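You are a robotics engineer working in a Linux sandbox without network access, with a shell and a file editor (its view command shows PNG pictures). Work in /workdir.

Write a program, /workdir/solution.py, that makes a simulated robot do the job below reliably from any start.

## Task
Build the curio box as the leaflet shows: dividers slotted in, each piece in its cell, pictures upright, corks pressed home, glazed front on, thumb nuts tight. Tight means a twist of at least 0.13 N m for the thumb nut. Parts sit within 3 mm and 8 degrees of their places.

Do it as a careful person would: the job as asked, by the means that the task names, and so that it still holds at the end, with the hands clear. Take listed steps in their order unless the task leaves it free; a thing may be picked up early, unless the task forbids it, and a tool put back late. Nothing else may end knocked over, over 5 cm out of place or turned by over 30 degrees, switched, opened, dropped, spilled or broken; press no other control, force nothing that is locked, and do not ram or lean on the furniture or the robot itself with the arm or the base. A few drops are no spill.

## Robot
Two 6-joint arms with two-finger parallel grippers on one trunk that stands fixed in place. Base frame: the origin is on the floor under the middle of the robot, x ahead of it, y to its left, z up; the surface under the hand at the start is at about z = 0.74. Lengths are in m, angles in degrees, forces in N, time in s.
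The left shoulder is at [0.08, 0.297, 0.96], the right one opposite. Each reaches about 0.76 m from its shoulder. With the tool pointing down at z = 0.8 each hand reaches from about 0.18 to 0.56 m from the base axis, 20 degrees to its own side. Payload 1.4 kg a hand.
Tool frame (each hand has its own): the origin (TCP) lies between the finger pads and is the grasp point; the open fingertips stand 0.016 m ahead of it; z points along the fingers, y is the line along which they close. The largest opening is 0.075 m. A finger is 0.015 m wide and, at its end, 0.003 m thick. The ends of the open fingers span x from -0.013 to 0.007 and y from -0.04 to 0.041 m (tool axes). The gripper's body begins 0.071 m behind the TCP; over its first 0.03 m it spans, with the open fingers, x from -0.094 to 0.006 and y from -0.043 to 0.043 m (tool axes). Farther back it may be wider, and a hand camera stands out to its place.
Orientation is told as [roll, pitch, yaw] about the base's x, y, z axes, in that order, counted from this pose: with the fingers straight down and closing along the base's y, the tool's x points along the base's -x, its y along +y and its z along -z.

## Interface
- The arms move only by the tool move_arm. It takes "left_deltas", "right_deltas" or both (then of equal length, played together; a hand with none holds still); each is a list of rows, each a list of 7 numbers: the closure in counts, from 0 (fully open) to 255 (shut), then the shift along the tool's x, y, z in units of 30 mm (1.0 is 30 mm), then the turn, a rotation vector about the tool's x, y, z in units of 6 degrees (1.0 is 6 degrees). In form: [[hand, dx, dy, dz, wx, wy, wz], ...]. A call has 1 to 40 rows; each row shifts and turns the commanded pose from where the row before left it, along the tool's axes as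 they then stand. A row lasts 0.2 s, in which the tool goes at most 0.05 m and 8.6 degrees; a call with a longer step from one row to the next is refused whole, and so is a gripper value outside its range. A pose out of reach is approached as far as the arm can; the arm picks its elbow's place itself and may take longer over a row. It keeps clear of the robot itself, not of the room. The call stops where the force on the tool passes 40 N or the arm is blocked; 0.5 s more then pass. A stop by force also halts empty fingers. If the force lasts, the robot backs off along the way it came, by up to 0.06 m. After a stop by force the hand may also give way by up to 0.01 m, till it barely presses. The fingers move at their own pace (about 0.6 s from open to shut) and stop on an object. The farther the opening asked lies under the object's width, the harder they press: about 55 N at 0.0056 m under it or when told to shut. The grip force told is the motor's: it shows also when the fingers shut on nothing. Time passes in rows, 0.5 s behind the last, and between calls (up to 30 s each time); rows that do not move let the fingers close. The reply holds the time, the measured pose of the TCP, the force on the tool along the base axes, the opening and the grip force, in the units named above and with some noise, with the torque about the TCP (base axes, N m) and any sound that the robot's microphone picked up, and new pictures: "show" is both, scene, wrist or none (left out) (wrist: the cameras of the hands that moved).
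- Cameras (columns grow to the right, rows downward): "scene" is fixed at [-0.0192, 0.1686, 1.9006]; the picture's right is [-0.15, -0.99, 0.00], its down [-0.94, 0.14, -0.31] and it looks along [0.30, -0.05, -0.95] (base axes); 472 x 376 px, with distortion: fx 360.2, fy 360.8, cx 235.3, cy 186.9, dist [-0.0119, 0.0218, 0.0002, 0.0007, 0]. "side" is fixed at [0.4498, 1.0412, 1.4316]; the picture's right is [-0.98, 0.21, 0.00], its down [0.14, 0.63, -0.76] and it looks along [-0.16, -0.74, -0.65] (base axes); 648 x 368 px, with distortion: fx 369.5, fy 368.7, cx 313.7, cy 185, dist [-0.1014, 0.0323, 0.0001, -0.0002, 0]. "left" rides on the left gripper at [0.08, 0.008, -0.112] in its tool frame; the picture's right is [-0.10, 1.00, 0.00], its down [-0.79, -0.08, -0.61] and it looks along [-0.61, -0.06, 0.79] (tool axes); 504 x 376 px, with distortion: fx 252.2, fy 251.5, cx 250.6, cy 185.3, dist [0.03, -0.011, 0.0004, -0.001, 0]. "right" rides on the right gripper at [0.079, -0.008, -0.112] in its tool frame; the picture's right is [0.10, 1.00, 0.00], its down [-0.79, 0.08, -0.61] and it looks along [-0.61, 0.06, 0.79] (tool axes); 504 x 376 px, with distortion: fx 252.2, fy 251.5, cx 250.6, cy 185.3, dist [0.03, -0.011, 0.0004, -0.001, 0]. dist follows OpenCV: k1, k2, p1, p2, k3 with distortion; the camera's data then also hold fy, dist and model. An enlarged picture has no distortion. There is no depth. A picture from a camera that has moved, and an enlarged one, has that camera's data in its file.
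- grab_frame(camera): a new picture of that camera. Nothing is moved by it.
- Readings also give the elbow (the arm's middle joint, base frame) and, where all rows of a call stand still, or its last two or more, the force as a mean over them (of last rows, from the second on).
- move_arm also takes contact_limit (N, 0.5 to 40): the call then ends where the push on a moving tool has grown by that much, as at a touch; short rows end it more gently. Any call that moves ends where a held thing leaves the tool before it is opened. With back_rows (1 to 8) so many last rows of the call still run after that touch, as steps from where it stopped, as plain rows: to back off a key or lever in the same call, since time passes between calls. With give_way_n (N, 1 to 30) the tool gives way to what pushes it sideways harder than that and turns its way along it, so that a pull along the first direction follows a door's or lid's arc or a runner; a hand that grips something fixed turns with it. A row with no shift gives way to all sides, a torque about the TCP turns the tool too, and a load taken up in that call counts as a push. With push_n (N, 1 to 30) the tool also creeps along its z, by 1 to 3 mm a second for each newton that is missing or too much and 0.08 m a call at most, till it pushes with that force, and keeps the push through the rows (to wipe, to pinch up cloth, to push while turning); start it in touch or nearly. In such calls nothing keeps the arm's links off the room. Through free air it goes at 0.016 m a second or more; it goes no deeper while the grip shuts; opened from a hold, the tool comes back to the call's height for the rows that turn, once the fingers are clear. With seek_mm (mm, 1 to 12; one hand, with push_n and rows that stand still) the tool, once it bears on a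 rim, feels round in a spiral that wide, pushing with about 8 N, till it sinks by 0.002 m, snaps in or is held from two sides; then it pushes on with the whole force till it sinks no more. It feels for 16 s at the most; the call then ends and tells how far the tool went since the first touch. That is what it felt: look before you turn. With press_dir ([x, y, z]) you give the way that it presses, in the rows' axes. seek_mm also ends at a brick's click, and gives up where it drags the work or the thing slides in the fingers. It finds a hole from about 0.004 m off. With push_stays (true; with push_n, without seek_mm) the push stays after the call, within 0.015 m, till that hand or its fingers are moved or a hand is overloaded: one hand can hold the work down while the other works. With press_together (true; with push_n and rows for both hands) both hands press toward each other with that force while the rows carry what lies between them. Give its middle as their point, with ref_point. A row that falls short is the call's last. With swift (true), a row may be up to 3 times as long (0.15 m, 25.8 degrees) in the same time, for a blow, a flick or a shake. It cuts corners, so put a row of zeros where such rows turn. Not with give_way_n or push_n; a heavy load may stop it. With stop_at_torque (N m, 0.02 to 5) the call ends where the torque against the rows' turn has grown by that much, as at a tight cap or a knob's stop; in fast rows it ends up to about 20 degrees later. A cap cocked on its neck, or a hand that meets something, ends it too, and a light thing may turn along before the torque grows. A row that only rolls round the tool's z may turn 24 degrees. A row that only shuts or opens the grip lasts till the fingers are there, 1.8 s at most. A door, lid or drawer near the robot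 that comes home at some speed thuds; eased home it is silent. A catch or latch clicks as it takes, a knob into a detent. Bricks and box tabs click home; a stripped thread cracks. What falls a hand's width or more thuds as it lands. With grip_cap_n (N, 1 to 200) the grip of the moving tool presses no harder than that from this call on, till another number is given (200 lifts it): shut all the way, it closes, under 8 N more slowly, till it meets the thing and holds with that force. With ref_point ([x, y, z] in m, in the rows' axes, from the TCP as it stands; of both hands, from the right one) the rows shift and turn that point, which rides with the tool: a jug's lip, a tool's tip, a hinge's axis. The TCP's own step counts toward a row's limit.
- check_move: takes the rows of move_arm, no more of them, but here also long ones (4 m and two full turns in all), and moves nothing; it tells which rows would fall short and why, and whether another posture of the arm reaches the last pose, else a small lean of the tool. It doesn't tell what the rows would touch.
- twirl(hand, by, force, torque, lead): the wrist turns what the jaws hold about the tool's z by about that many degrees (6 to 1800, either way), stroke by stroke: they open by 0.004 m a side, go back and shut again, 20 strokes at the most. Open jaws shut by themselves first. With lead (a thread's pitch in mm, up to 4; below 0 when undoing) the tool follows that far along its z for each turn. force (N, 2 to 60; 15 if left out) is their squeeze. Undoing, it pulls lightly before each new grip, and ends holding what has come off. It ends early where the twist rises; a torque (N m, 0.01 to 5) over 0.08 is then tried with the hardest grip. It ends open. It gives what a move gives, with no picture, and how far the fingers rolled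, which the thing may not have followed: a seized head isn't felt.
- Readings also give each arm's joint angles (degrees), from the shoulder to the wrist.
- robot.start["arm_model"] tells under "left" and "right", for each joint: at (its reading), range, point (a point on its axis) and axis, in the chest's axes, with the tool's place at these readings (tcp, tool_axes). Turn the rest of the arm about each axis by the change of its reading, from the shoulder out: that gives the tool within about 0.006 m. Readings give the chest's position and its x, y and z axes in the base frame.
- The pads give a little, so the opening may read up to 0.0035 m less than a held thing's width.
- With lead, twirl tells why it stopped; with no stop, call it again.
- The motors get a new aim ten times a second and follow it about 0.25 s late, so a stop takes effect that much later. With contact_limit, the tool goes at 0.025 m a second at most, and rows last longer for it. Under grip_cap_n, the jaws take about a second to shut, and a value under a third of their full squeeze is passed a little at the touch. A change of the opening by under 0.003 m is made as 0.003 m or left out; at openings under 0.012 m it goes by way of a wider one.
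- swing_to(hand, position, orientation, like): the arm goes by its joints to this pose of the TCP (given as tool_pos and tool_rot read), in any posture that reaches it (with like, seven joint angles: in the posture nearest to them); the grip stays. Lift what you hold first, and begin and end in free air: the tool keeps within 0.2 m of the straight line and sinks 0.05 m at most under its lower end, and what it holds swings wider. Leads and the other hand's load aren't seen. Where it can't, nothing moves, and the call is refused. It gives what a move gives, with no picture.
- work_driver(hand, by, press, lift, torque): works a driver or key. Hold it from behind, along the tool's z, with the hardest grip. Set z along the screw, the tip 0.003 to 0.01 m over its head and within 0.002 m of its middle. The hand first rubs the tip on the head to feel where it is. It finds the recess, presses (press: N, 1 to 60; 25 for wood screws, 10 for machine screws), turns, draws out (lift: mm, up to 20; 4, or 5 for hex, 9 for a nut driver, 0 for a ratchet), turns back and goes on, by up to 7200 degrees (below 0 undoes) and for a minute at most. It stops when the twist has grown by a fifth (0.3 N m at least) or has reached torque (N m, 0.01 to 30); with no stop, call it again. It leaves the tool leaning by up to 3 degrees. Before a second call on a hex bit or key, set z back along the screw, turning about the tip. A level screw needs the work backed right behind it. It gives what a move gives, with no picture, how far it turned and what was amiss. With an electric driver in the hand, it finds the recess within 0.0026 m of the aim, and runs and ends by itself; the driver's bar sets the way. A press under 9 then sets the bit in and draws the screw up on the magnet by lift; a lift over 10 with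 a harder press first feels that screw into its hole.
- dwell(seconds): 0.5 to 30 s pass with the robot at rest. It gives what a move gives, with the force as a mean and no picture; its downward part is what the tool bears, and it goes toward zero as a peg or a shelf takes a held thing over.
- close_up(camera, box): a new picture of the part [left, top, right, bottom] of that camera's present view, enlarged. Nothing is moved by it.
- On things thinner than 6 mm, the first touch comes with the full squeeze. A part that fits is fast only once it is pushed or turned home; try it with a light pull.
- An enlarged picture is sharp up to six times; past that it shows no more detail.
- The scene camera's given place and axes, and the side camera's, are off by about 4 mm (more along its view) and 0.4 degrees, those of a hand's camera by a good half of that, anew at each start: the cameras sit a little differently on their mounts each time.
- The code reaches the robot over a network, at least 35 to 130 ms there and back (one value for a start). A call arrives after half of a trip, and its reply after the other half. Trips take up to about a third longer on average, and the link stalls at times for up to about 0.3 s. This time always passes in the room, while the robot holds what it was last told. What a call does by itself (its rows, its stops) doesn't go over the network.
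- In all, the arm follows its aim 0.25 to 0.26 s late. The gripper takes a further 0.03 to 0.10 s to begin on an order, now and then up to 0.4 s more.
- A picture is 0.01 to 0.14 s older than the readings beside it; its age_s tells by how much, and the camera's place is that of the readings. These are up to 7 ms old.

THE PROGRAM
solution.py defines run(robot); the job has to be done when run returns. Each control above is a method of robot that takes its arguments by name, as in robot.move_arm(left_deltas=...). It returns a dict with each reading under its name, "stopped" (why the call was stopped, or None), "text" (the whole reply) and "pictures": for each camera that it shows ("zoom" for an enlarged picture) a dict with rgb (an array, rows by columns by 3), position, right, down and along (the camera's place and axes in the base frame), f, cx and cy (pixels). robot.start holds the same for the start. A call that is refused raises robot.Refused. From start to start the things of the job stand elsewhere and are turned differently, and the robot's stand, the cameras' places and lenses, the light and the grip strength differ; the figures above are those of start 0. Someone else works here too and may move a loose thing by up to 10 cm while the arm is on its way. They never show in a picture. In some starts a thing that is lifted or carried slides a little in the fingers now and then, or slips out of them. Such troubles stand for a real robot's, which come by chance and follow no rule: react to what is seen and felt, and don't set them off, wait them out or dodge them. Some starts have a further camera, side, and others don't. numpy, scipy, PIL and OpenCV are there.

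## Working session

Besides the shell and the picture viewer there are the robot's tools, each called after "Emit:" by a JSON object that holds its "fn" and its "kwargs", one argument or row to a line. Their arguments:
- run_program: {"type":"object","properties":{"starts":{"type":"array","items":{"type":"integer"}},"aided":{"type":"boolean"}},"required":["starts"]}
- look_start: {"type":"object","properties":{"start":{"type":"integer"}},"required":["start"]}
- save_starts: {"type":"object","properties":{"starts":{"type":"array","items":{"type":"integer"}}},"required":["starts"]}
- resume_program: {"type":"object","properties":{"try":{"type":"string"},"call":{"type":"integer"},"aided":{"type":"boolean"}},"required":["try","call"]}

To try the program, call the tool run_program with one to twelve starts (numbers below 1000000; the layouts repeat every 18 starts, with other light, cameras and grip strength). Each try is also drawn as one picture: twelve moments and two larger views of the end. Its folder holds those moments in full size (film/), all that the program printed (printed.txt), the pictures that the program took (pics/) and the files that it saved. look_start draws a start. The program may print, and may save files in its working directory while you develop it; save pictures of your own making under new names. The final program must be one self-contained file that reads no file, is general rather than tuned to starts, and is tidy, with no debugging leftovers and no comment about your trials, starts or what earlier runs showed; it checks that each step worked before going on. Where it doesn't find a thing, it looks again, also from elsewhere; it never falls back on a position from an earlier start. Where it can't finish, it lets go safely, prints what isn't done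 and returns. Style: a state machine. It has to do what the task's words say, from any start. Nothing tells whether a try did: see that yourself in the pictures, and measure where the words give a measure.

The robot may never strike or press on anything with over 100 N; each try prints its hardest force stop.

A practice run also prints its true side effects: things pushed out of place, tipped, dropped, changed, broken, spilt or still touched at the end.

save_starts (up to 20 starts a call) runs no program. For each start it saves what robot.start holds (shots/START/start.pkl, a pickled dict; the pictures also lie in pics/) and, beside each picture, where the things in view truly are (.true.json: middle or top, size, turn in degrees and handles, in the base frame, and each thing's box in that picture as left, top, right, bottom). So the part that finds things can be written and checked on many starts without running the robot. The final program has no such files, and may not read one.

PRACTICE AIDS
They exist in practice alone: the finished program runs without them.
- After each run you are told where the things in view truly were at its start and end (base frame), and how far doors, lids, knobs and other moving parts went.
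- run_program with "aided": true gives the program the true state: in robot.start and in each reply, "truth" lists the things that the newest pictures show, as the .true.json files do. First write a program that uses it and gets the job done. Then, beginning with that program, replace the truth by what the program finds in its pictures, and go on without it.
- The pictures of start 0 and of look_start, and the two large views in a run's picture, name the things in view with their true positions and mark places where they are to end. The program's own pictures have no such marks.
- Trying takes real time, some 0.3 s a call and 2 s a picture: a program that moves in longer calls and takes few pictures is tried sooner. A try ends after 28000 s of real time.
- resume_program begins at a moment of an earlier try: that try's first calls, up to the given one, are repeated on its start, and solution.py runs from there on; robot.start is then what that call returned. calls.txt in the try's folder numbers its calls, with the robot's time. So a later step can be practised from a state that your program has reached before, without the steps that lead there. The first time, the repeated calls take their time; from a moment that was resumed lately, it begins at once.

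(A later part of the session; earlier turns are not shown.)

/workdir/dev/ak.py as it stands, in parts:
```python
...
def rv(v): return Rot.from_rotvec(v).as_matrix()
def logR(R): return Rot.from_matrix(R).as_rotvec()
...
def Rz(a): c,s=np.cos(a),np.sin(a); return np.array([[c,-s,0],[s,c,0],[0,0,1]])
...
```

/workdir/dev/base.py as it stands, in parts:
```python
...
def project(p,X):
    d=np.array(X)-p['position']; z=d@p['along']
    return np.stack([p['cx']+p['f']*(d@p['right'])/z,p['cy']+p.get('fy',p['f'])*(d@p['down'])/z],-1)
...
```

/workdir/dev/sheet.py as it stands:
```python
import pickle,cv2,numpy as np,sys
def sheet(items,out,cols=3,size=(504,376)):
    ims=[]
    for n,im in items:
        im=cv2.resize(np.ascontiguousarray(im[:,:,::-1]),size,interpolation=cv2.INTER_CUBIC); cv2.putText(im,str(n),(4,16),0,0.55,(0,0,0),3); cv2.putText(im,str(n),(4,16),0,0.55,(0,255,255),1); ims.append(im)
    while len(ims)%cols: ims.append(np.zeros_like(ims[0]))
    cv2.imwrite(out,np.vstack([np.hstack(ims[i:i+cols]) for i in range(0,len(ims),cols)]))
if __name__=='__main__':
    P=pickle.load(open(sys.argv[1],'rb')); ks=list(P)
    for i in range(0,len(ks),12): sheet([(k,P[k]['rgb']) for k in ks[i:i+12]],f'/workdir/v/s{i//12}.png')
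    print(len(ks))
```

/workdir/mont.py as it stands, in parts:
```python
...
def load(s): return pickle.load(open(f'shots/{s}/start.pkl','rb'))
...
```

Emit:
{"fn": "run_program", "kwargs": {
  "starts": [10,9,4],
  "aided": true
}}

```text
start 10: the program ran to its end; ended at 138 s after 130 calls; force stops 0; side effects: none; picture: runs/005_start10/film.png
truly, at the start (base frame, m): black curio case middle [0.37, 0.099, 0.769], turned -90.0 degrees; long divider middle [0.551, -0.245, 0.762], turned -90.0 degrees; short divider middle [0.517, -0.165, 0.762], turned -90.0 degrees; short divider middle [0.517, -0.325, 0.762], turned -90.0 degrees; short divider middle [0.483, -0.245, 0.762], turned -90.0 degrees; red pigment jar middle [0.319, -0.108, 0.751], turned -110.0 degrees; blue pigment jar middle [0.608, -0.168, 0.751], turned 140.0 degrees; green pigment jar middle [0.379, -0.076, 0.751], turned 79.0 degrees; red cotton reel middle [0.238, -0.337, 0.755], turned 163.0 degrees; black cotton reel middle [0.628, -0.252, 0.755], turned -171.0 degrees; fish picture block middle [0.283, -0.431, 0.753], turned -95.0 degrees; bee picture block middle [0.363, -0.267, 0.753], turned -24.0 degrees; watch picture block middle [0.298, -0.271, 0.753], turned -77.0 degrees; glazed front middle [0.304, 0.406, 0.753], turned -93.0 degrees; cork stopper middle [0.254, 0.134, 0.748], turned -153.0 degrees; cork stopper middle [0.403, -0.121, 0.748], turned 175.0 degrees
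truly, at the end (base frame, m): black curio case middle [0.37, 0.099, 0.769], turned -90.0 degrees; long divider middle [0.551, -0.245, 0.762], turned -90.0 degrees; short divider middle [0.517, -0.165, 0.762], turned -90.0 degrees; short divider middle [0.517, -0.325, 0.762], turned -90.0 degrees; short divider middle [0.483, -0.245, 0.762], turned -90.0 degrees; red pigment jar middle [0.319, -0.108, 0.751], turned -110.0 degrees; blue pigment jar middle [0.608, -0.168, 0.751], turned 140.0 degrees; green pigment jar middle [0.379, -0.076, 0.751], turned 79.0 degrees; red cotton reel middle [0.238, -0.337, 0.755], turned 163.0 degrees; black cotton reel middle [0.628, -0.252, 0.755], turned -171.0 degrees; fish picture block middle [0.283, -0.431, 0.753], turned -95.0 degrees; bee picture block middle [0.363, -0.267, 0.753], turned -24.0 degrees; watch picture block middle [0.298, -0.271, 0.753], turned -77.0 degrees; glazed front middle [0.304, 0.406, 0.753], turned -93.0 degrees; cork stopper middle [0.254, 0.134, 0.748], turned -153.0 degrees; cork stopper middle [0.403, -0.121, 0.748], turned 175.0 degrees
 mm [ 1.7  0.7 -1.4] rot [0.3 0.1 0.1] F [ 1.3 -0.5 -0.3] T [0.04 0.   0.02] w 0.0751 0.1 
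left15 t 61.9 cmd [0.3173 0.1443 0.8984] err mm [-2.8  1.6 -2.1] rot [-0.   0.5 -0.2] F [ 0.8  0.1 -0.7] T [-0.01 -0.02 -0.02] w 0.0751 0.1 
right0 t 73.7 cmd [0.293  0.1316 0.8701] err mm [ 0.9 -1.4 -0.7] rot [-0.2  0.2  0.1] F [-0.8 -1.6  0.3] T [0.   0.   0.04] w 0.0751 0.2 
right1 t 77.8 cmd [0.3182 0.0454 0.8527] err mm [-1.1 -0.8 -2.1] rot [-0.5  0.2 -0.3] F [1.2 1.2 0. ] T [-0.03 -0.02 -0.01] w 0.0751 0.1 
right2 t 81.4 cmd [0.3445 0.0084 0.8552] err mm [-0.5  1.1 -0.9] rot [-0.1 -0.1  0.2] F [ 1.5  1.2 -0.6] T [ 0.02  0.   -0.01] w 0.0751 0.0 
right3 t 86.3 cmd [0.3319 0.062  0.9053] err mm [-1.  -0.8  1.7] rot [ 0.4 -0.1  0.3] F [-0.2 -1.8 -0.1] T [ 0.04  0.   -0.02] w 0.0751 0.0 
right4 t 91.3 cmd [ 0.3712 -0.0134  0.8658] err mm [-0.3  0.7 -1.2] rot [-0.4  0.2  0. ] F [1.1 1.5 0.1] T [-0.02  0.   -0.02] w 0.0751 0.1 
right5 t 95.4 cmd [0.3027 0.0767 0.8881] err mm [-0.   1.1  1.1] rot [ 0.4 -0.2  0.2] F [-1.5 -2.9 -1.1] T [0.02 0.02 0.01] w 0.0751 0.1 
right6 t 97.5 cmd [0.3265 0.0542 0.8709] err mm [-0.1 -0.1 -2.1] rot [-0.4  0.2 -0.2] F [ 1.6  2.3 -0.7] T [-0.01 -0.02 -0.03] w 0.0751 0.0 
right7 t 100.6 cmd [ 0.3533 -0.0319  0.8633] err mm [-1.5 -0.5 -2. ] rot [-0.4  0.3 -0.2] F [-0.1  0.9 -0.9] T [-0.05  0.   -0.01] w 0.0751 0.0 
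right8 t 103.5 cmd [0.3034 0.0488 0.8943] err mm [-0.8 -0.1  1.2] rot [ 0.3 -0.   0.1] F [-2.8 -6.4 -1.2] T [ 0.08 -0.01  0.06] w 0.0751 0.0 
right9 t 106.2 cmd [0.3349 0.0877 0.8666] err mm [-2.2  1.3  2.3] rot [0.2 0.  0.3] F [-1.2 -2.   0. ] T [0.03 0.   0.01] w 0.0751 0.1 
right10 t 111.0 cmd [ 0.3592 -0.0962  0.9133] err mm [-1.3 -1.5 -0.9] rot [-0.6  0.1 -0.1] F [ 1.5  0.9 -0.4] T [-0.01  0.04  0.02] w 0.0751 0.0 
right11 t 116.7 cmd [0.3515 0.0869 0.8761] err mm [1.3 0.3 2. ] rot [ 0.3 -0.1  0.2] F [-1.3 -2.7 -1.6] T [0.04 0.03 0.01] w 0.0751 0.0 
right12 t 120.2 cmd [0.268  0.0135 0.9256] err mm [-0.9 -0.1 -1.4] rot [-0.3  0.3 -0.3] F [0.6 1.2 0.9] T [0.03 0.02 0.01] w 0.0751 0.0 
right13 t 122.5 cmd [0.3058 0.0002 0.8902] err mm [-1.9  1.3 -3.2] rot [-0.4  0.3 -0. ] F [1.5 2.2 0.2] T [ 0.    0.03 -0.01] w 0.0751 0.1 
right14 t 125.4 cmd [ 0.3108 -0.0675  0.9158] err mm [ 1.   0.2 -0.1] rot [-0.3  0.1  0.1] F [ 0.9  0.7 -0.2] T [0.   0.03 0.01] w 0.0751 0.0 
right15 t 130.9 cmd [0.3036 0.1447 0.8557] err mm [ 1.1 -1.7  2.7] rot [ 0.3 -0.2  0. ] F [-5.7 -9.1 -2.1] T [0.03 0.   0.  ] w 0.0751 0.1 
real 103.29160857200623

start 9: the program ran to its end; ended at 129 s after 130 calls; force stops 0; side effects: none; picture: runs/005_start9/film.png
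truly, at the start (base frame, m): black curio case middle [0.481, 0.041, 0.769], turned -93.0 degrees; long divider middle [0.67, -0.317, 0.762], turned -82.0 degrees; short divider middle [0.626, -0.243, 0.762], turned -82.0 degrees; short divider middle [0.647, -0.401, 0.762], turned -82.0 degrees; short divider middle [0.603, -0.326, 0.762], turned -82.0 degrees; red pigment jar middle [0.435, -0.22, 0.751], turned 112.0 degrees; blue pigment jar middle [0.375, -0.282, 0.751], turned -143.0 degrees; green pigment jar middle [0.38, -0.457, 0.751], turned 46.0 degrees; red cotton reel middle [0.319, -0.386, 0.755], turned 46.0 degrees; black cotton reel middle [0.516, -0.352, 0.755], turned -49.0 degrees; fish picture block middle [0.356, -0.158, 0.753], turned -43.0 degrees; bee picture block middle [0.382, -0.372, 0.753], turned -117.0 degrees; watch picture block middle [0.353, -0.075, 0.753], turned 0.0 degrees; glazed front middle [0.44, 0.357, 0.753], turned -94.0 degrees; cork stopper middle [0.484, -0.188, 0.748], turned 72.0 degrees; cork stopper middle [0.354, 0.002, 0.748], turned -158.0 degrees
truly, at the end (base frame, m): black curio case middle [0.481, 0.041, 0.769], turned -93.0 degrees; long divider middle [0.67, -0.317, 0.762], turned -82.0 degrees; short divider middle [0.626, -0.243, 0.762], turned -82.0 degrees; short divider middle [0.647, -0.401, 0.762], turned -82.0 degrees; short divider middle [0.603, -0.326, 0.762], turned -82.0 degrees; red pigment jar middle [0.435, -0.22, 0.751], turned 112.0 degrees; blue pigment jar middle [0.375, -0.282, 0.751], turned -143.0 degrees; green pigment jar middle [0.38, -0.457, 0.751], turned 46.0 degrees; red cotton reel middle [0.319, -0.386, 0.755], turned 46.0 degrees; black cotton reel middle [0.516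, -0.352, 0.755], turned -49.0 degrees; fish picture block middle [0.356, -0.158, 0.753], turned -43.0 degrees; bee picture block middle [0.382, -0.372, 0.753], turned -117.0 degrees; watch picture block middle [0.353, -0.075, 0.753], turned 0.0 degrees; glazed front middle [0.44, 0.357, 0.753], turned -94.0 degrees; cork stopper middle [0.484, -0.188, 0.748], turned 72.0 degrees; cork stopper middle [0.354, 0.002, 0.748], turned -158.0 degrees
.3 -0.4 -2.2] rot [ 0.2  0.2 -0.1] F [ 1.1 -0.5  0.8] T [0.01 0.02 0.02] w 0.075 0.1 
left15 t 66.6 cmd [0.439  0.1059 0.875 ] err mm [-0.7  1.2  1.6] rot [-0.1 -0.  -0.1] F [-1.4 -0.1 -0.4] T [-0.03  0.03 -0.02] w 0.075 0.0 
right0 t 75.9 cmd [ 0.3856 -0.1172  0.8978] err mm [-0.3 -1.9  2. ] rot [ 0.1 -0.2 -0.3] F [-0.7  1.4  0.1] T [-0.02  0.   -0.05] w 0.075 0.0 
right1 t 79.3 cmd [ 0.4478 -0.0566  0.8921] err mm [ 0.2 -0.8  1.3] rot [ 0.3 -0.5  0.1] F [-2.1 -1.9 -0.3] T [-0.01 -0.04  0.02] w 0.075 0.0 
right2 t 84.0 cmd [0.3802 0.0557 0.8812] err mm [ 0.7 -0.9  2.7] rot [ 0.2 -0.1  0. ] F [ 0.  -0.8 -0.1] T [-0.01  0.01  0.01] w 0.075 0.1 
right3 t 87.5 cmd [ 0.4257 -0.0005  0.8816] err mm [-1.5 -0.2 -4.5] rot [-0.4  0.4 -0.2] F [-0.4 -0.3 -0.1] T [-0.04 -0.01 -0.01] w 0.075 0.1 
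right4 t 90.0 cmd [ 0.4132 -0.0736  0.9004] err mm [-0.3  1.3 -2.4] rot [-0.4  0.1 -0. ] F [ 2.5  1.7 -0.7] T [-0.02  0.01  0.02] w 0.075 0.2 
right5 t 93.4 cmd [0.404  0.0736 0.8701] err mm [0.6 0.  2.1] rot [ 0.4 -0.2 -0. ] F [-2.  -2.2  0.6] T [0.04 0.   0.01] w 0.075 0.1 
right6 t 96.9 cmd [0.3218 0.0073 0.8989] err mm [ 0.5 -0.5 -2.4] rot [-0.3  0.3  0.2] F [1.7 1.3 0.7] T [-0.02  0.    0.04] w 0.075 0.0 
right7 t 99.4 cmd [ 0.3568 -0.0449  0.9262] err mm [-0.5  0.8 -5.1] rot [-0.1  0.1 -0.1] F [-0.5  0.4 -0.6] T [ 0.   -0.04 -0.02] w 0.075 0.0 
right8 t 101.3 cmd [ 0.4292 -0.0126  0.8527] err mm [-1.2  0.9  0.7] rot [-0.2  0.  -0.1] F [-1.8  0.  -1. ] T [0.   0.   0.01] w 0.075 0.1 
right9 t 105.6 cmd [0.3994 0.0742 0.8633] err mm [0.9 0.1 1.2] rot [ 0.6 -0.2  0.2] F [-2.2 -2.2 -1.3] T [0.03 0.04 0.05] w 0.075 0.1 
right10 t 108.6 cmd [0.3768 0.0035 0.8961] err mm [ 0.4  0.1 -3.3] rot [-0.2  0.2 -0.1] F [ 0.   1.5 -0.4] T [ 0.01 -0.01 -0.02] w 0.075 0.1 
right11 t 112.7 cmd [ 0.4555 -0.0496  0.8552] err mm [-0.4  0.2  0.7] rot [-0.  -0.2 -0.1] F [-1.9 -0.4 -0.4] T [ 0.   -0.04 -0.02] w 0.075 0.0 
right12 t 117.2 cmd [0.3979 0.0451 0.8671] err mm [ 1.1 -0.9  0.5] rot [ 0.1 -0.1 -0. ] F [-2.4 -1.8 -0.3] T [-0.01  0.    0.01] w 0.075 0.0 
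right13 t 119.1 cmd [0.3603 0.0179 0.9166] err mm [-0.4 -1.1 -3.7] rot [-0.5  0.2 -0.3] F [1.6 1.3 0.3] T [-0.04  0.03 -0.02] w 0.075 0.2 
right14 t 120.8 cmd [0.3975 0.0331 0.8663] err mm [ 0.2 -0.2 -0. ] rot [ 0.4 -0.4 -0.1] F [-1.2 -1.3 -0.4] T [ 0.02 -0.02 -0.08] w 0.075 0.0 
right15 t 123.1 cmd [0.4429 0.004  0.9053] err mm [1.6 0.9 1.5] rot [ 0.2 -0.7  0.2] F [-2.5 -2.7 -1.7] T [ 0.01 -0.03  0.04] w 0.075 0.0 
real 99.45079278945923

start 4: the program ran to its end; ended at 125 s after 130 calls; force stops 0; side effects: none; picture: runs/005_start4/film.png
truly, at the start (base frame, m): black curio case middle [0.522, 0.135, 0.769], turned -89.0 degrees; long divider middle [0.713, -0.172, 0.762], turned -83.0 degrees; short divider middle [0.669, -0.097, 0.762], turned -83.0 degrees; short divider middle [0.689, -0.256, 0.762], turned -83.0 degrees; short divider middle [0.645, -0.181, 0.762], turned -83.0 degrees; red pigment jar middle [0.411, 0.155, 0.751], turned 84.0 degrees; blue pigment jar middle [0.357, -0.145, 0.751], turned 59.0 degrees; green pigment jar middle [0.551, -0.33, 0.751], turned -77.0 degrees; red cotton reel middle [0.403, -0.264, 0.755], turned -17.0 degrees; black cotton reel middle [0.538, -0.231, 0.755], turned -163.0 degrees; fish picture block middle [0.496, -0.063, 0.753], turned -65.0 degrees; bee picture block middle [0.786, -0.138, 0.753], turned 161.0 degrees; watch picture block middle [0.494, -0.153, 0.753], turned 55.0 degrees; glazed front middle [0.478, 0.522, 0.753], turned -91.0 degrees; cork stopper middle [0.559, -0.185, 0.748], turned -151.0 degrees; cork stopper middle [0.4, -0.059, 0.748], turned 110.0 degrees
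truly, at the end (base frame, m): black curio case middle [0.522, 0.135, 0.769], turned -89.0 degrees; long divider middle [0.713, -0.172, 0.762], turned -83.0 degrees; short divider middle [0.669, -0.097, 0.762], turned -83.0 degrees; short divider middle [0.689, -0.256, 0.762], turned -83.0 degrees; short divider middle [0.645, -0.181, 0.762], turned -83.0 degrees; red pigment jar middle [0.411, 0.155, 0.751], turned 84.0 degrees; blue pigment jar middle [0.357, -0.145, 0.751], turned 59.0 degrees; green pigment jar middle [0.551, -0.33, 0.751], turned -77.0 degrees; red cotton reel middle [0.403, -0.264, 0.755], turned -17.0 degrees; black cotton reel middle [0.538, -0.231, 0.755], turned -163.0 degrees; fish picture block middle [0.496, -0.063, 0.753], turned -65.0 degrees; bee picture block middle [0.786, -0.138, 0.753], turned 161.0 degrees; watch picture block middle [0.494, -0.153, 0.753], turned 55.0 degrees; glazed front middle [0.478, 0.522, 0.753], turned -91.0 degrees; cork stopper middle [0.559, -0.185, 0.748], turned -151.0 degrees; cork stopper middle [0.4, -0.059, 0.748], turned 110.0 degrees
 0.875 ] err mm [-0.1  0.5  1.7] rot [-0.1  0.1 -0.3] F [-0.4  0.6 -0.9] T [-0.01 -0.01 -0.01] w 0.0751 0.1 
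left15 t 66.2 cmd [0.4842 0.1274 0.867 ] err mm [ 1.4 -0.2  1.7] rot [-0.7 -0.3 -0. ] F [-2.6  0.9 -0.5] T [-0.05 -0.01 -0.02] w 0.0751 0.1 
right0 t 76.9 cmd [0.4542 0.0204 0.9004] err mm [-1.8 -1.   1.7] rot [-0.3  0.1 -0.5] F [-1.8 -0.7 -0.1] T [0.   0.03 0.02] w 0.0751 0.0 
right1 t 81.0 cmd [0.3628 0.1013 0.8989] err mm [-0.4 -1.  -3.1] rot [-0.2  0.7  0.3] F [0.8 1.7 1.2] T [-0.03  0.   -0.01] w 0.0751 0.0 
right2 t 83.7 cmd [0.3978 0.0491 0.9262] err mm [-0.3  1.2 -4.6] rot [-0.1  0.  -0.3] F [ 1.4  0.3 -0.1] T [ 0.02  0.   -0.04] w 0.0751 0.1 
right3 t 85.8 cmd [0.4702 0.0814 0.8527] err mm [-2.4 -1.6 -2.6] rot [-0.3  0.2 -0.1] F [-6.6 -4.4 -2.2] T [ 0.02 -0.07  0.  ] w 0.0751 0.0 
right4 t 88.5 cmd [0.4965 0.0444 0.8552] err mm [-1.  -0.1  1.1] rot [-0.1 -0.1 -0. ] F [-3.4 -2.2 -0.2] T [ 0.01 -0.04 -0.07] w 0.0751 0.0 
right5 t 90.0 cmd [0.5232 0.0226 0.8658] err mm [-1.3  0.8  0.2] rot [-0.1  0.   0. ] F [4.5 2.6 0.3] T [-0.03  0.1   0.04] w 0.0751 0.1 
right6 t 93.1 cmd [0.4149 0.0264 0.9045] err mm [4.2 2.3 3.5] rot [ 0.6 -0.3  0.3] F [3.3 2.4 1.6] T [-0.02 -0.03 -0.03] w 0.0751 0.1 
right7 t 95.8 cmd [0.3749 0.0941 0.9073] err mm [-0.2 -0.4  3.2] rot [0.4 0.2 0.4] F [-1.2 -2.4 -0.2] T [ 0.04 -0.04  0.03] w 0.0751 0.1 
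right8 t 99.9 cmd [0.5053 0.0041 0.8633] err mm [0.8 1.4 3.8] rot [-0.2 -0.4 -0.2] F [0.6 0.5 1.2] T [-0.04  0.03  0.01] w 0.0751 0.1 
right9 t 102.8 cmd [ 0.376  -0.0248  0.9068] err mm [ 0.6 -0.6 -1.5] rot [-0.3  0.6  0.2] F [ 1.6  0.5 -0.3] T [-0.01  0.01 -0.02] w 0.0751 0.0 
right10 t 105.8 cmd [ 0.5112 -0.0602  0.9133] err mm [-2.4  1.   0.1] rot [ 0.  -0.1 -0.2] F [-5.4 -2.1 -2.2] T [-0.02 -0.05  0.01] w 0.0751 0.0 
right11 t 109.0 cmd [0.4578 0.0362 0.8902] err mm [-0.1 -0.4  3.5] rot [0.4 0.1 0.4] F [1.3 0.5 0.8] T [-0.02  0.01  0.02] w 0.0751 0.1 
right12 t 111.7 cmd [ 0.4628 -0.0315  0.9158] err mm [-1.   1.1 -2.2] rot [-0.3  0.4  0. ] F [1.2 1.3 0.8] T [ 0.04  0.   -0.02] w 0.0751 0.1 
right13 t 114.1 cmd [0.4484 0.0315 0.8718] err mm [0.5 0.4 3.5] rot [ 0.4 -0.1  0.2] F [-0.5  0.3  0.5] T [0.   0.02 0.01] w 0.0751 0.0 
right14 t 116.6 cmd [0.353 0.068 0.898] err mm [ 1.3  0.8 -2.1] rot [-0.1  0.2  0.2] F [2.2 2.  0. ] T [0.02 0.02 0.01] w 0.0751 0.0 
right15 t 118.3 cmd [0.4147 0.0839 0.8898] err mm [-0.7  1.   2.5] rot [ 0.4 -0.5  0.2] F [-2.6 -1.9 -0.5] T [0.03 0.   0.01] w 0.0751 0.1 
real 97.64813494682312
```

```bash
cd /workdir; ls runs; stat -c '%y %n' runs/*/data.pkl runs/*/solution.py
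```

```text
002_start9
003_start11
004_start11
005_start10
005_start4
005_start9
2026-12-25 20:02:53.551938760 +0000 runs/005_start10/data.pkl
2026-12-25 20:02:45.515938376 +0000 runs/005_start4/data.pkl
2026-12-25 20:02:50.031938591 +0000 runs/005_start9/data.pkl
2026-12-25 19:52:22.504070307 +0000 runs/002_start9/solution.py
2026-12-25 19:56:01.919175421 +0000 runs/003_start11/solution.py
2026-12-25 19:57:37.300404210 +0000 runs/004_start11/solution.py
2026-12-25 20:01:09.623662856 +0000 runs/005_start10/solution.py
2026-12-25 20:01:07.264474340 +0000 runs/005_start4/solution.py
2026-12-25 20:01:09.949420451 +0000 runs/005_start9/solution.py
```

```bash
cd /workdir; python3 -c "
import pickle,sys; sys.path.insert(0,'dev')
from sheet import sheet
P=pickle.load(open('runs/005_start9/pics.pkl','rb'))
ks=['scene','scene_leaf','side','side_leaf','left0','left0z','left1z','right0z','right1z','right2z','left2z','left3z']
sheet([(k,P[k]['rgb']) for k in ks],'v/a.png')
import cv2
ks=['left0z%d'%i for i in range(6)]
sheet([(k,P[k]['rgb']) for k in ks],'v/b.png',cols=2,size=(882,658))
"
```

```text
(no output)
```

View /workdir/v/a.png

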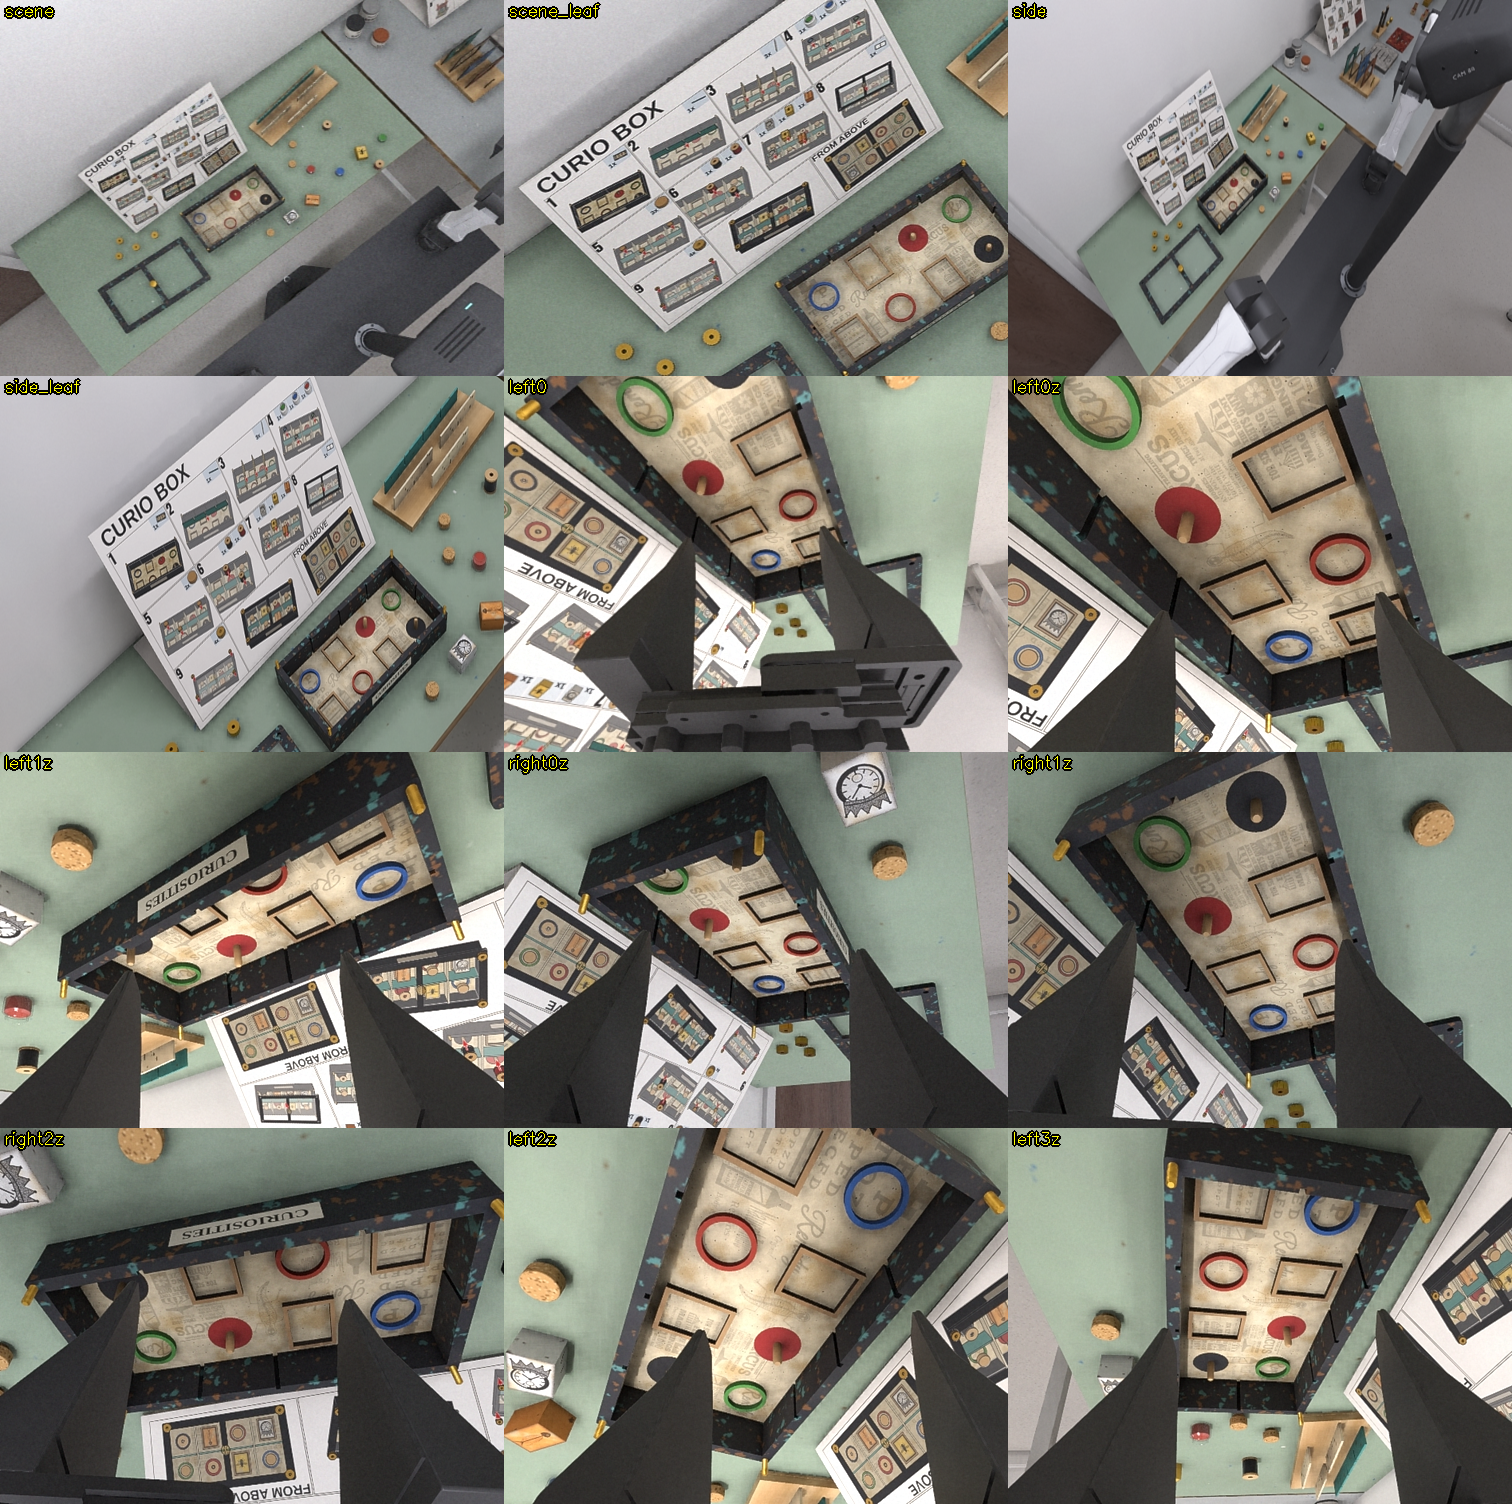

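```bash
cd /workdir; cat > dev/vis.py <<'E'
import numpy as np, cv2
from ak import rv, logR, Rz
def frame(R=None,p=(0,0,0)):
    T=np.eye(4); T[:3,3]=p
    if R is not None: T[:3,:3]=R
    return T
def inv(T): return frame(T[:3,:3].T,-T[:3,:3].T@T[:3,3])
def apply(T,X): return X@T[:3,:3].T+T[:3,3]
def flat(x,y,yaw,z=0.74): return frame(Rz(yaw),(x,y,z))
class Pic:
    def __init__(s,d):
        s.rgb=d['rgb']; s.f=np.array([d['f'],d.get('fy',d['f'])]); s.c=np.array([d['cx'],d['cy']])
        U,_,V=np.linalg.svd(np.array([d['right'],d['down'],d['along']]).T); s.T=frame(U@V,d['position'])
        if d.get('dist') is not None:
            K=np.array([[s.f[0],0,s.c[0]],[0,s.f[1],s.c[1]],[0,0,1]]); s.rgb=cv2.undistort(s.rgb,K,np.array(d['dist']))
        s.size=np.array(s.rgb.shape[1::-1]); s.img=cv2.GaussianBlur(s.rgb.astype(np.float32),(0,0),0.7)
    def pix(s,X): return X[...,:2]/np.maximum(X[...,2:],1e-3)*s.f+s.c
    def ray(s,u): return np.concatenate([(u-s.c)/s.f,np.ones(u.shape[:-1]+(1,))],-1)
    def sample(s,u,img=None):
        u=u.astype(np.float32)
        return cv2.remap(s.img if img is None else img,u[...,0],u[...,1],cv2.INTER_LINEAR,borderMode=cv2.BORDER_REPLICATE)
class Box:
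    def __init__(s,lo,hi,top,side,tag='',step=0.004):
        s.lo=np.array(lo,float); s.hi=np.array(hi,float); s.top=top; s.side=side; s.tag=tag; s.step=step
    def hit(s,o,d):
        with np.errstate(divide='ignore',invalid='ignore'):
            a=(s.lo-o)/d; b=(s.hi-o)/d
        near=np.minimum(a,b); t=near.max(1); ok=(t<np.maximum(a,b).min(1))&(t>0)
        return np.where(ok,t,np.inf),near.argmax(1)==2
    def edges(s,eye):
        P=[];T=[]
        for k in range(3):
            i,j=(k+1)%3,(k+2)%3; L=s.hi[k]-s.lo[k]; n=int(round(L/s.step+.01)) if not hasattr(s,'n') else s.n[k]
            if n<2: continue
            for a in (s.lo[i],s.hi[i]):
                for b in (s.lo[j],s.hi[j]):
                    X=np.empty((n,3)); X[:,k]=s.lo[k]+L*(np.arange(n)+.5)/n; X[:,i]=a; X[:,j]=b
                    P.append(X); T.append(np.tile(np.eye(3)[k],(n,1)))
        return np.vstack(P),np.vstack(T)
class Tube:
    def __init__(s,c,r,z0,z1,top,side,bore=0,tag='',n=24,inner=None):
        s.c=np.array(c,float); s.r=r; s.z0=z0; s.z1=z1; s.top=top; s.side=side; s.bore=bore; s.tag=tag; s.n=n
    def hit(s,o,d):
        e=o[:2]-s.c; A=(d[:,:2]**2).sum(1); B=d[:,:2]@e; C=e@e
        tt=(s.z1-o[2])/d[:,2]; rr=A*tt*tt+2*B*tt+C
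        tt=np.where((tt>0)&(rr<s.r**2)&(rr>=s.bore**2),tt,np.inf); t=tt
        for r,sg in ((s.r,-1),(s.bore,1)):
            if r>0:
                D=B*B-A*(C-r*r); ts=(-B+sg*np.sqrt(np.abs(D)))/A; z=o[2]+ts*d[:,2]
                t=np.minimum(t,np.where((D>0)&(ts>0)&(z>s.z0)&(z<s.z1),ts,np.inf))
        return t,t==tt
    def edges(s,eye):
        a=np.arange(s.n)*2*np.pi/s.n; U=np.c_[np.cos(a),np.sin(a),0*a]; V=np.c_[-np.sin(a),np.cos(a),0*a]
        P=[];T=[]
        for r in (s.r,s.bore):
            if r>0:
                for z in ((s.z1,s.z0) if s.z1-s.z0>.001 else (s.z1,)): P.append(U*r+[*s.c,z]); T.append(V)
        if s.z1-s.z0>.0075:
            e=eye[:2]-s.c; h=np.arccos(min(1,s.r/np.linalg.norm(e))); m=8
            for b in np.arctan2(e[1],e[0])+np.array([h,-h]):
                P.append(np.c_[np.tile(s.c+s.r*np.array([np.cos(b),np.sin(b)]),(m,1)),s.z0+(s.z1-s.z0)*(np.arange(m)+.5)/m]); T.append(np.tile([0,0,1.],(m,1)))
        return np.vstack(P),np.vstack(T)
def cast(bodies,d):
    """bodies: list of (pose in camera, solids). returns colour, depth"""
    depth=np.full(len(d),np.inf); col=np.full((len(d),3),np.nan)
    for T,solids in bodies:
        Ti=inv(T); o=Ti[:3,3]; dd=d@Ti[:3,:3].T
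        for s in solids:
            t,top=s.hit(o,dd); m=t<depth
            if m.any():
                depth[m]=t[m]; col[m]=np.where(top[m,None],s.top,s.side)
    return col,depth
def model_edges(solids,T):
    eye=inv(T)[:3,3]; E=[s.edges(eye) for s in solids if s.tag!='x']
    ids=np.concatenate([np.full(len(e[0]),i) for i,e in enumerate(E)])
    return np.vstack([e[0] for e in E]),np.vstack([e[1] for e in E]),ids
def visible(pic,T,solids,others,hidden=None,gap=1.5,weak=45):
    P,D,ids=model_edges(solids,T); X=apply(T,P); u=pic.pix(X)
    t=pic.pix(X+1e-4*D@T[:3,:3].T)-u; ln=np.linalg.norm(t,axis=1); n=np.c_[-t[:,1],t[:,0]]/np.maximum(ln,1e-9)[:,None]
    k=(X[:,2]>.02)&(u>4).all(1)&(u<pic.size-5).all(1)
    if hidden is not None: k&=~hidden(pic,u)
    idx=np.flatnonzero(k); u=u[k]; n=n[k]; X=X[k]
    col,dep=cast([(T,solids)]+others,pic.ray(np.vstack([u+gap*n,u-gap*n,u+.1*n,u-.1*n]))); col=col.reshape(4,-1,3); dep=dep.reshape(4,-1)
    c=col[0]-col[1]; m=np.linalg.norm(c,axis=1)
    k=(m>weak)&(dep[2:].min(0)>X[:,2]-.0015)&(np.abs(col[0]-col[2]).sum(1)<1)&(np.abs(col[1]-col[3]).sum(1)<1)
    return dict(idx=idx[k],P=P[idx[k]],D=D[idx[k]],c=c[k]/m[k,None],m=m[k],u=u[k],n=n[k],ids=ids[idx[k]])
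def strength(g,c):
    r=(g*c).sum(-1); return np.maximum(r,0)**3/((g*g).sum(-1)+1e-3)
def coarse(pic,E,reach,step=2):
    img=cv2.GaussianBlur(pic.img,(0,0),step*.6); gx=cv2.Sobel(img,-1,1,0)/8; gy=cv2.Sobel(img,-1,0,1)/8
    k=np.arange(len(E['u']))[::max(1,len(E['u'])//250)]
    a=np.arange(-reach,reach+1,step); S=np.stack(np.meshgrid(a,a),-1).reshape(-1,2); S=S[np.hypot(*S.T)<=reach]
    u=E['u'][k][None]+S[:,None]; n=E['n'][k]
    g=pic.sample(u,gx)*n[:,:1]+pic.sample(u,gy)*n[:,1:]
    sc=np.tanh(strength(g,E['c'][k])/(E['m'][k]*.12/step**.5)).mean(1); i=sc.argmax()
    return S[i],sc[i]
def measure(pic,E,T,reach):
    X=apply(T,E['P']); u=pic.pix(X); n=E['n']; a=np.arange(-reach-1,reach+1.01,.5); t=np.c_[n[:,1],-n[:,0]]
    line=u[:,None]+a[None,:,None]*n[:,None]
    prof=(pic.sample(line)+pic.sample(line+t[:,None])+pic.sample(line-t[:,None]))/3
    r=strength(prof[:,2:]-prof[:,:-2],E['c'][:,None]); a=a[1:-1]
    peak=np.zeros_like(r); peak[:,1:-1]=r[:,1:-1]*(r[:,1:-1]>=r[:,:-2])*(r[:,1:-1]>r[:,2:])
    j=(np.minimum(peak,E['m'][:,None]*.3)*np.exp(-.5*(a/reach)**2)).argmax(1).clip(1,len(a)-2); i=np.arange(len(j))
    off=a[j]+.25*(r[i,j-1]-r[i,j+1])/np.minimum(r[i,j-1]-2*r[i,j]+r[i,j+1],-1e-6)
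    w=np.clip(peak[i,j]/(E['m']*.15),0,1)*(peak[i,j]>4)
    return u+np.where(w>0,off,0)[:,None]*n,w
def jac(pic,X,n,c):
    g=np.c_[n*pic.f/X[:,2:],-(n*pic.f*X[:,:2]).sum(1)/X[:,2]**2]
    return np.c_[g,np.cross(X-c,g)]
def nudge(T,d,c):
    R=rv(d[3:]); return frame(R,c-R@c+d[:3])@T
def fit(pics,T,solids,others=lambda T:[],hidden=None,reach=0,sig=(.01,.05),rounds=(8,5,3,2,2)):
    if reach:
        E=visible(pics[0],T,solids,others(T),hidden); s,_=coarse(pics[0],E,reach,max(2,reach//16))
        m=E['u'].mean(0); a,b=[v/np.linalg.norm(v) for v in pics[0].ray(np.array([m,m+s]))]; T=frame(rv(np.cross(a,b)))@T
    prior=np.diag(np.repeat(sig,3)**-2.)
    for k,rr in enumerate(rounds):
        if k in (0,2): Es=[visible(p,T,solids,others(T),hidden) for p in pics]
        M=[measure(p,E,T,rr) for p,E in zip(pics,Es)]
        for it in range(4):
            c=T[:3,3]; Js=[];rs=[]
            for p,E,(u,w) in zip(pics,Es,M):
                X=apply(T,E['P']); Js.append(jac(p,X,E['n'],c)); rs.append(((u-p.pix(X))*E['n']).sum(1))
            Jm=np.vstack(Js); r=np.concatenate(rs); w0=np.concatenate([m[1] for m in M])
            w=w0/(1+(r/(rr*.3/(1+it*.5)+.1))**2)**2
            H=Jm.T@(Jm*w[:,None]); T=nudge(T,np.linalg.solve(H+prior,Jm.T@(w*r)),c)
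    good=(w0>.3)&(np.abs(r)<1)
    return T,dict(score=good.mean(),n=len(r),rms=np.sqrt((r[good]**2).mean()),Es=Es,M=M,H=H,r=r,w=w)
def draw(pic,T,E,M=None,k=2):
    im=cv2.resize(pic.rgb,None,fx=k,fy=k,interpolation=cv2.INTER_CUBIC); u=pic.pix(apply(T,E['P']))
    for i,p in enumerate(u):
        good=M is None or (M[1][i]>.3 and abs((M[0][i]-p)@E['n'][i])<1)
        cv2.circle(im,tuple(np.round(((p+.5)*k-.5)*16).astype(int)),20,(0,255,255) if good else (255,0,255),-1,cv2.LINE_AA,4)
    return im
MAT=(150,178,150)
TABLE=[Box((-2,-2,-.01),(2,2,0),MAT,MAT,'x')]
E
cat > dev/casem.py <<'E'
from vis import *
G0=dict(L=135.5,W=71.5,l=126.5,w=62.5,zf=4.,zt=40.,px1=32.,px2=96.,py=32.,ro=18.,ri=14.6,rh=5.,fx=18.5,fy=23.5,gx=15.5,gy=20.5,fh=5.,dr=17.,dh=.3,pr=3.,ph=18.,sx=131.,sy=67.,sr=2.5,sh=56.,z0=0.)
def case(G):
    g=type('G',(),{k:v/1000 for k,v in G.items()})
    DT,DS=(65,62,70),(28,27,30); S=[]
    S.append(Box((-g.l,-g.w,0),(g.l,g.w,g.zf),(205,190,160),DS,'floor',.006))
    for sg in (-1,1):
        a,b=sorted((sg*g.w,sg*g.W)); S.append(Box((-g.L,a,g.z0),(g.L,b,g.zt),DT,DS,'wall',.006))
        a,b=sorted((sg*g.l,sg*g.L)); S.append(Box((a,-g.W,g.z0),(b,g.W,g.zt),DT,DS,'wall',.006))
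    for (x,y),c in (((-g.px2,g.py),(60,100,190)),((-g.px1,-g.py),(185,60,55)),((g.px2,g.py),(70,150,60))):
        S.append(Tube((x,y),g.ro,g.zf,g.zf+g.rh,c,tuple(.55*v for v in c),g.ri,'ring'))
    for (x,y),c in (((g.px1,g.py),(160,45,50)),((g.px2,-g.py),(55,52,58))):
        S.append(Tube((x,y),g.dr,g.zf,g.zf+g.dh,c,c,0,'disc'))
        S.append(Tube((x,y),g.pr,g.zf,g.zf+g.ph,(215,175,130),(130,95,60),0,'peg',8))
    for x,y in ((-g.px2,-g.py),(-g.px1,g.py),(g.px1,-g.py)):
        WT,WS=(190,145,105),(50,35,20)
        for sg in (-1,1):
            a,b=sorted((sg*g.gy,sg*g.fy)); S.append(Box((x-g.fx,y+a,g.zf),(x+g.fx,y+b,g.zf+g.fh),WT,WS,'frame',.006))
            a,b=sorted((sg*g.gx,sg*g.fx)); S.append(Box((x+a,y-g.fy,g.zf),(x+b,y+g.fy,g.zf+g.fh),WT,WS,'frame',.006))
    for x in (-1,1):
        for y in (-1,1): S.append(Tube((x*g.sx,y*g.sy),g.sr,g.zt,g.sh/1+0,(215,170,50),(190,145,35),0,'stud',8))
    return S
def finger_mask(side,width=.075):
    sg=1 if side=='left' else -1
    poly=np.array([(182,148),(196,170),(196,262),(250,262),(308,262),(308,165),(316,138),(352,170),(420,210),(465,260),(430,376),(100,376),(55,275),(100,215),(155,180)],float)
    poly=np.array([(182,146),(194,165),(196,262),(308,262),(308,160),(317,137),(352,170),(420,210),(465,260),(430,376),(100,376),(55,275),(100,212),(155,180)],float)
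    if sg<0: poly[:,0]=503-poly[:,0]
    m=np.zeros((376,504),np.uint8); cv2.fillPoly(m,[poly.astype(np.int32)],1); m=cv2.dilate(m,np.ones((11,11)))
    def hidden(pic,u):
        v=((u-pic.c)/pic.f*252+[250.6,185.3]).astype(int).clip(0,[503,375]); return m[v[:,1],v[:,0]]>0
    return hidden
E
cat > dev/t3.py <<'E'
import sys; sys.path.insert(0,'/workdir/dev')
from casem import *; from sheet import sheet
import pickle,time
np.set_printoptions(precision=2,suppress=True,linewidth=160)
st=sys.argv[1]
T,data=pickle.load(open(f'/workdir/runs/005_start{st}/data.pkl','rb'))
c=T['black curio case']; Tc=flat(*c['centre'][:2],np.radians(c['yaw']))
S=case(G0); ims=[]
for i,d in enumerate(data):
    pics=[Pic(d['full']),Pic(d['zs'][0])]; T0=inv(pics[0].T)@Tc; t=time.time()
    T1,I=fit(pics[:1],T0,S,lambda T:[(T,TABLE)],finger_mask(d['side']),reach=40)
    T1,I=fit(pics,T1,S,lambda T:[(T,TABLE)],finger_mask(d['side']),rounds=(5,3,2,2))
    Tt=Tc@inv(T1); D=Tt@inv(pics[0].T)
    print(i,d['side'],round(I['score'],2),I['n'],round(I['rms'],2),(Tt[:3,3]-pics[0].T[:3,3])*1e3,np.degrees(logR(D[:3,:3])),round(time.time()-t,2))
    ims.append((i,draw(pics[1],T1,I['Es'][1],I['M'][1])))
sheet(ims[:2]+ims[17:21],'/workdir/v/a.png',cols=2,size=(882,658))
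E
python3 dev/t3.py 9
```

```text
0 left 0.84 1158 0.35 [-3.65 -4.42 -6.42] [ 0.57 -1.94 -0.18] 0.18
1 left 0.88 1407 0.38 [-4.33 -2.73 -3.3 ] [ 0.72 -1.22  0.44] 0.2
2 left 0.86 1234 0.35 [-3.92 -3.45 -1.36] [ 1.39 -1.1   0.01] 0.16
3 left 0.87 1442 0.36 [-3.35 -2.17 -0.09] [ 1.7  -0.94  0.06] 0.19
4 left 0.85 1175 0.4 [-4.35 -3.05 -6.81] [ 0.37 -1.73  0.19] 0.16
5 left 0.86 1450 0.34 [-3.73 -2.39 -2.63] [ 1.04 -1.07  0.46] 0.19
6 left 0.85 1418 0.35 [-1.55 -1.16  0.49] [ 2.01 -0.57 -0.29] 0.19
7 left 0.84 1382 0.39 [-3.57 -3.18 -6.99] [ 0.12 -1.97 -0.18] 0.18
8 left 0.88 1512 0.37 [-5.12 -3.52 -5.63] [ 0.43 -1.61  0.15] 0.19
9 left 0.82 1566 0.34 [-2.02 -1.46  0.38] [ 1.87 -0.73 -0.01] 0.21
10 left 0.79 1039 0.35 [-4.24 -2.29 -1.84] [ 1.21 -1.14  0.22] 0.13
11 left 0.85 1556 0.36 [-4.12 -3.67 -7.94] [ 0.5  -1.88 -0.01] 0.17
12 left 0.82 964 0.39 [-4.47 -4.07 -8.37] [-0.03 -2.01 -0.23] 0.16
13 left 0.9 1273 0.36 [-4.76 -3.37 -2.43] [ 1.16 -1.3   0.04] 0.16
14 left 0.82 1555 0.35 [-3.43 -2.6  -0.34] [ 1.46 -1.21  0.02] 0.19
15 left 0.87 1324 0.35 [-3.69 -2.02 -1.88] [ 1.13 -1.21  0.24] 0.17
16 right 0.87 1330 0.34 [ 1.89 -1.87 -3.28] [-1.66  0.54  0.48] 0.17
17 right 0.86 1343 0.37 [ 4.09 -2.58 -1.66] [-1.74  0.81  0.55] 0.17
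18 right 0.85 1126 0.34 [ 2.09 -2.43 -7.96] [-2.32  0.44  0.58] 0.15
19 right 0.86 1410 0.34 [ 2.18 -2.72 -3.36] [-2.15  0.56  0.77] 0.16
20 right 0.82 1403 0.36 [ 2.54 -1.25 -2.17] [-1.82  0.58  0.69] 0.17
21 right 0.86 1349 0.34 [ 3.68 -3.77 -5.15] [-2.3   0.44  0.55] 0.17
22 right 0.83 1037 0.43 [ 2.89 -5.84 -6.57] [-2.56  0.21  0.63] 0.15
23 right 0.88 1439 0.35 [ 1.8  -1.93 -3.09] [-2.2   0.44  0.71] 0.18
24 right 0.85 1334 0.35 [ 2.35 -2.9  -3.12] [-2.11  0.46  0.66] 0.16
25 right 0.86 1341 0.38 [ 2.33 -4.59 -9.  ] [-2.5   0.55  0.56] 0.18
26 right 0.84 1210 0.38 [ 1.39 -3.19 -5.32] [-2.27  0.43  0.78] 0.16
27 right 0.82 1342 0.35 [ 3.2  -1.14 -2.44] [-1.83  0.58  0.69] 0.17
28 right 0.85 1159 0.39 [ 3.34 -4.24 -5.97] [-2.34  0.54  0.52] 0.16
29 right 0.87 1447 0.37 [ 3.48 -3.89 -4.67] [-2.36  0.37  0.51] 0.18
30 right 0.9 1303 0.37 [ 2.31 -3.04 -4.02] [-2.31  0.48  0.79] 0.17
31 right 0.87 1554 0.36 [ 0.31 -0.91 -5.72] [-2.    0.6   0.75] 0.18
```

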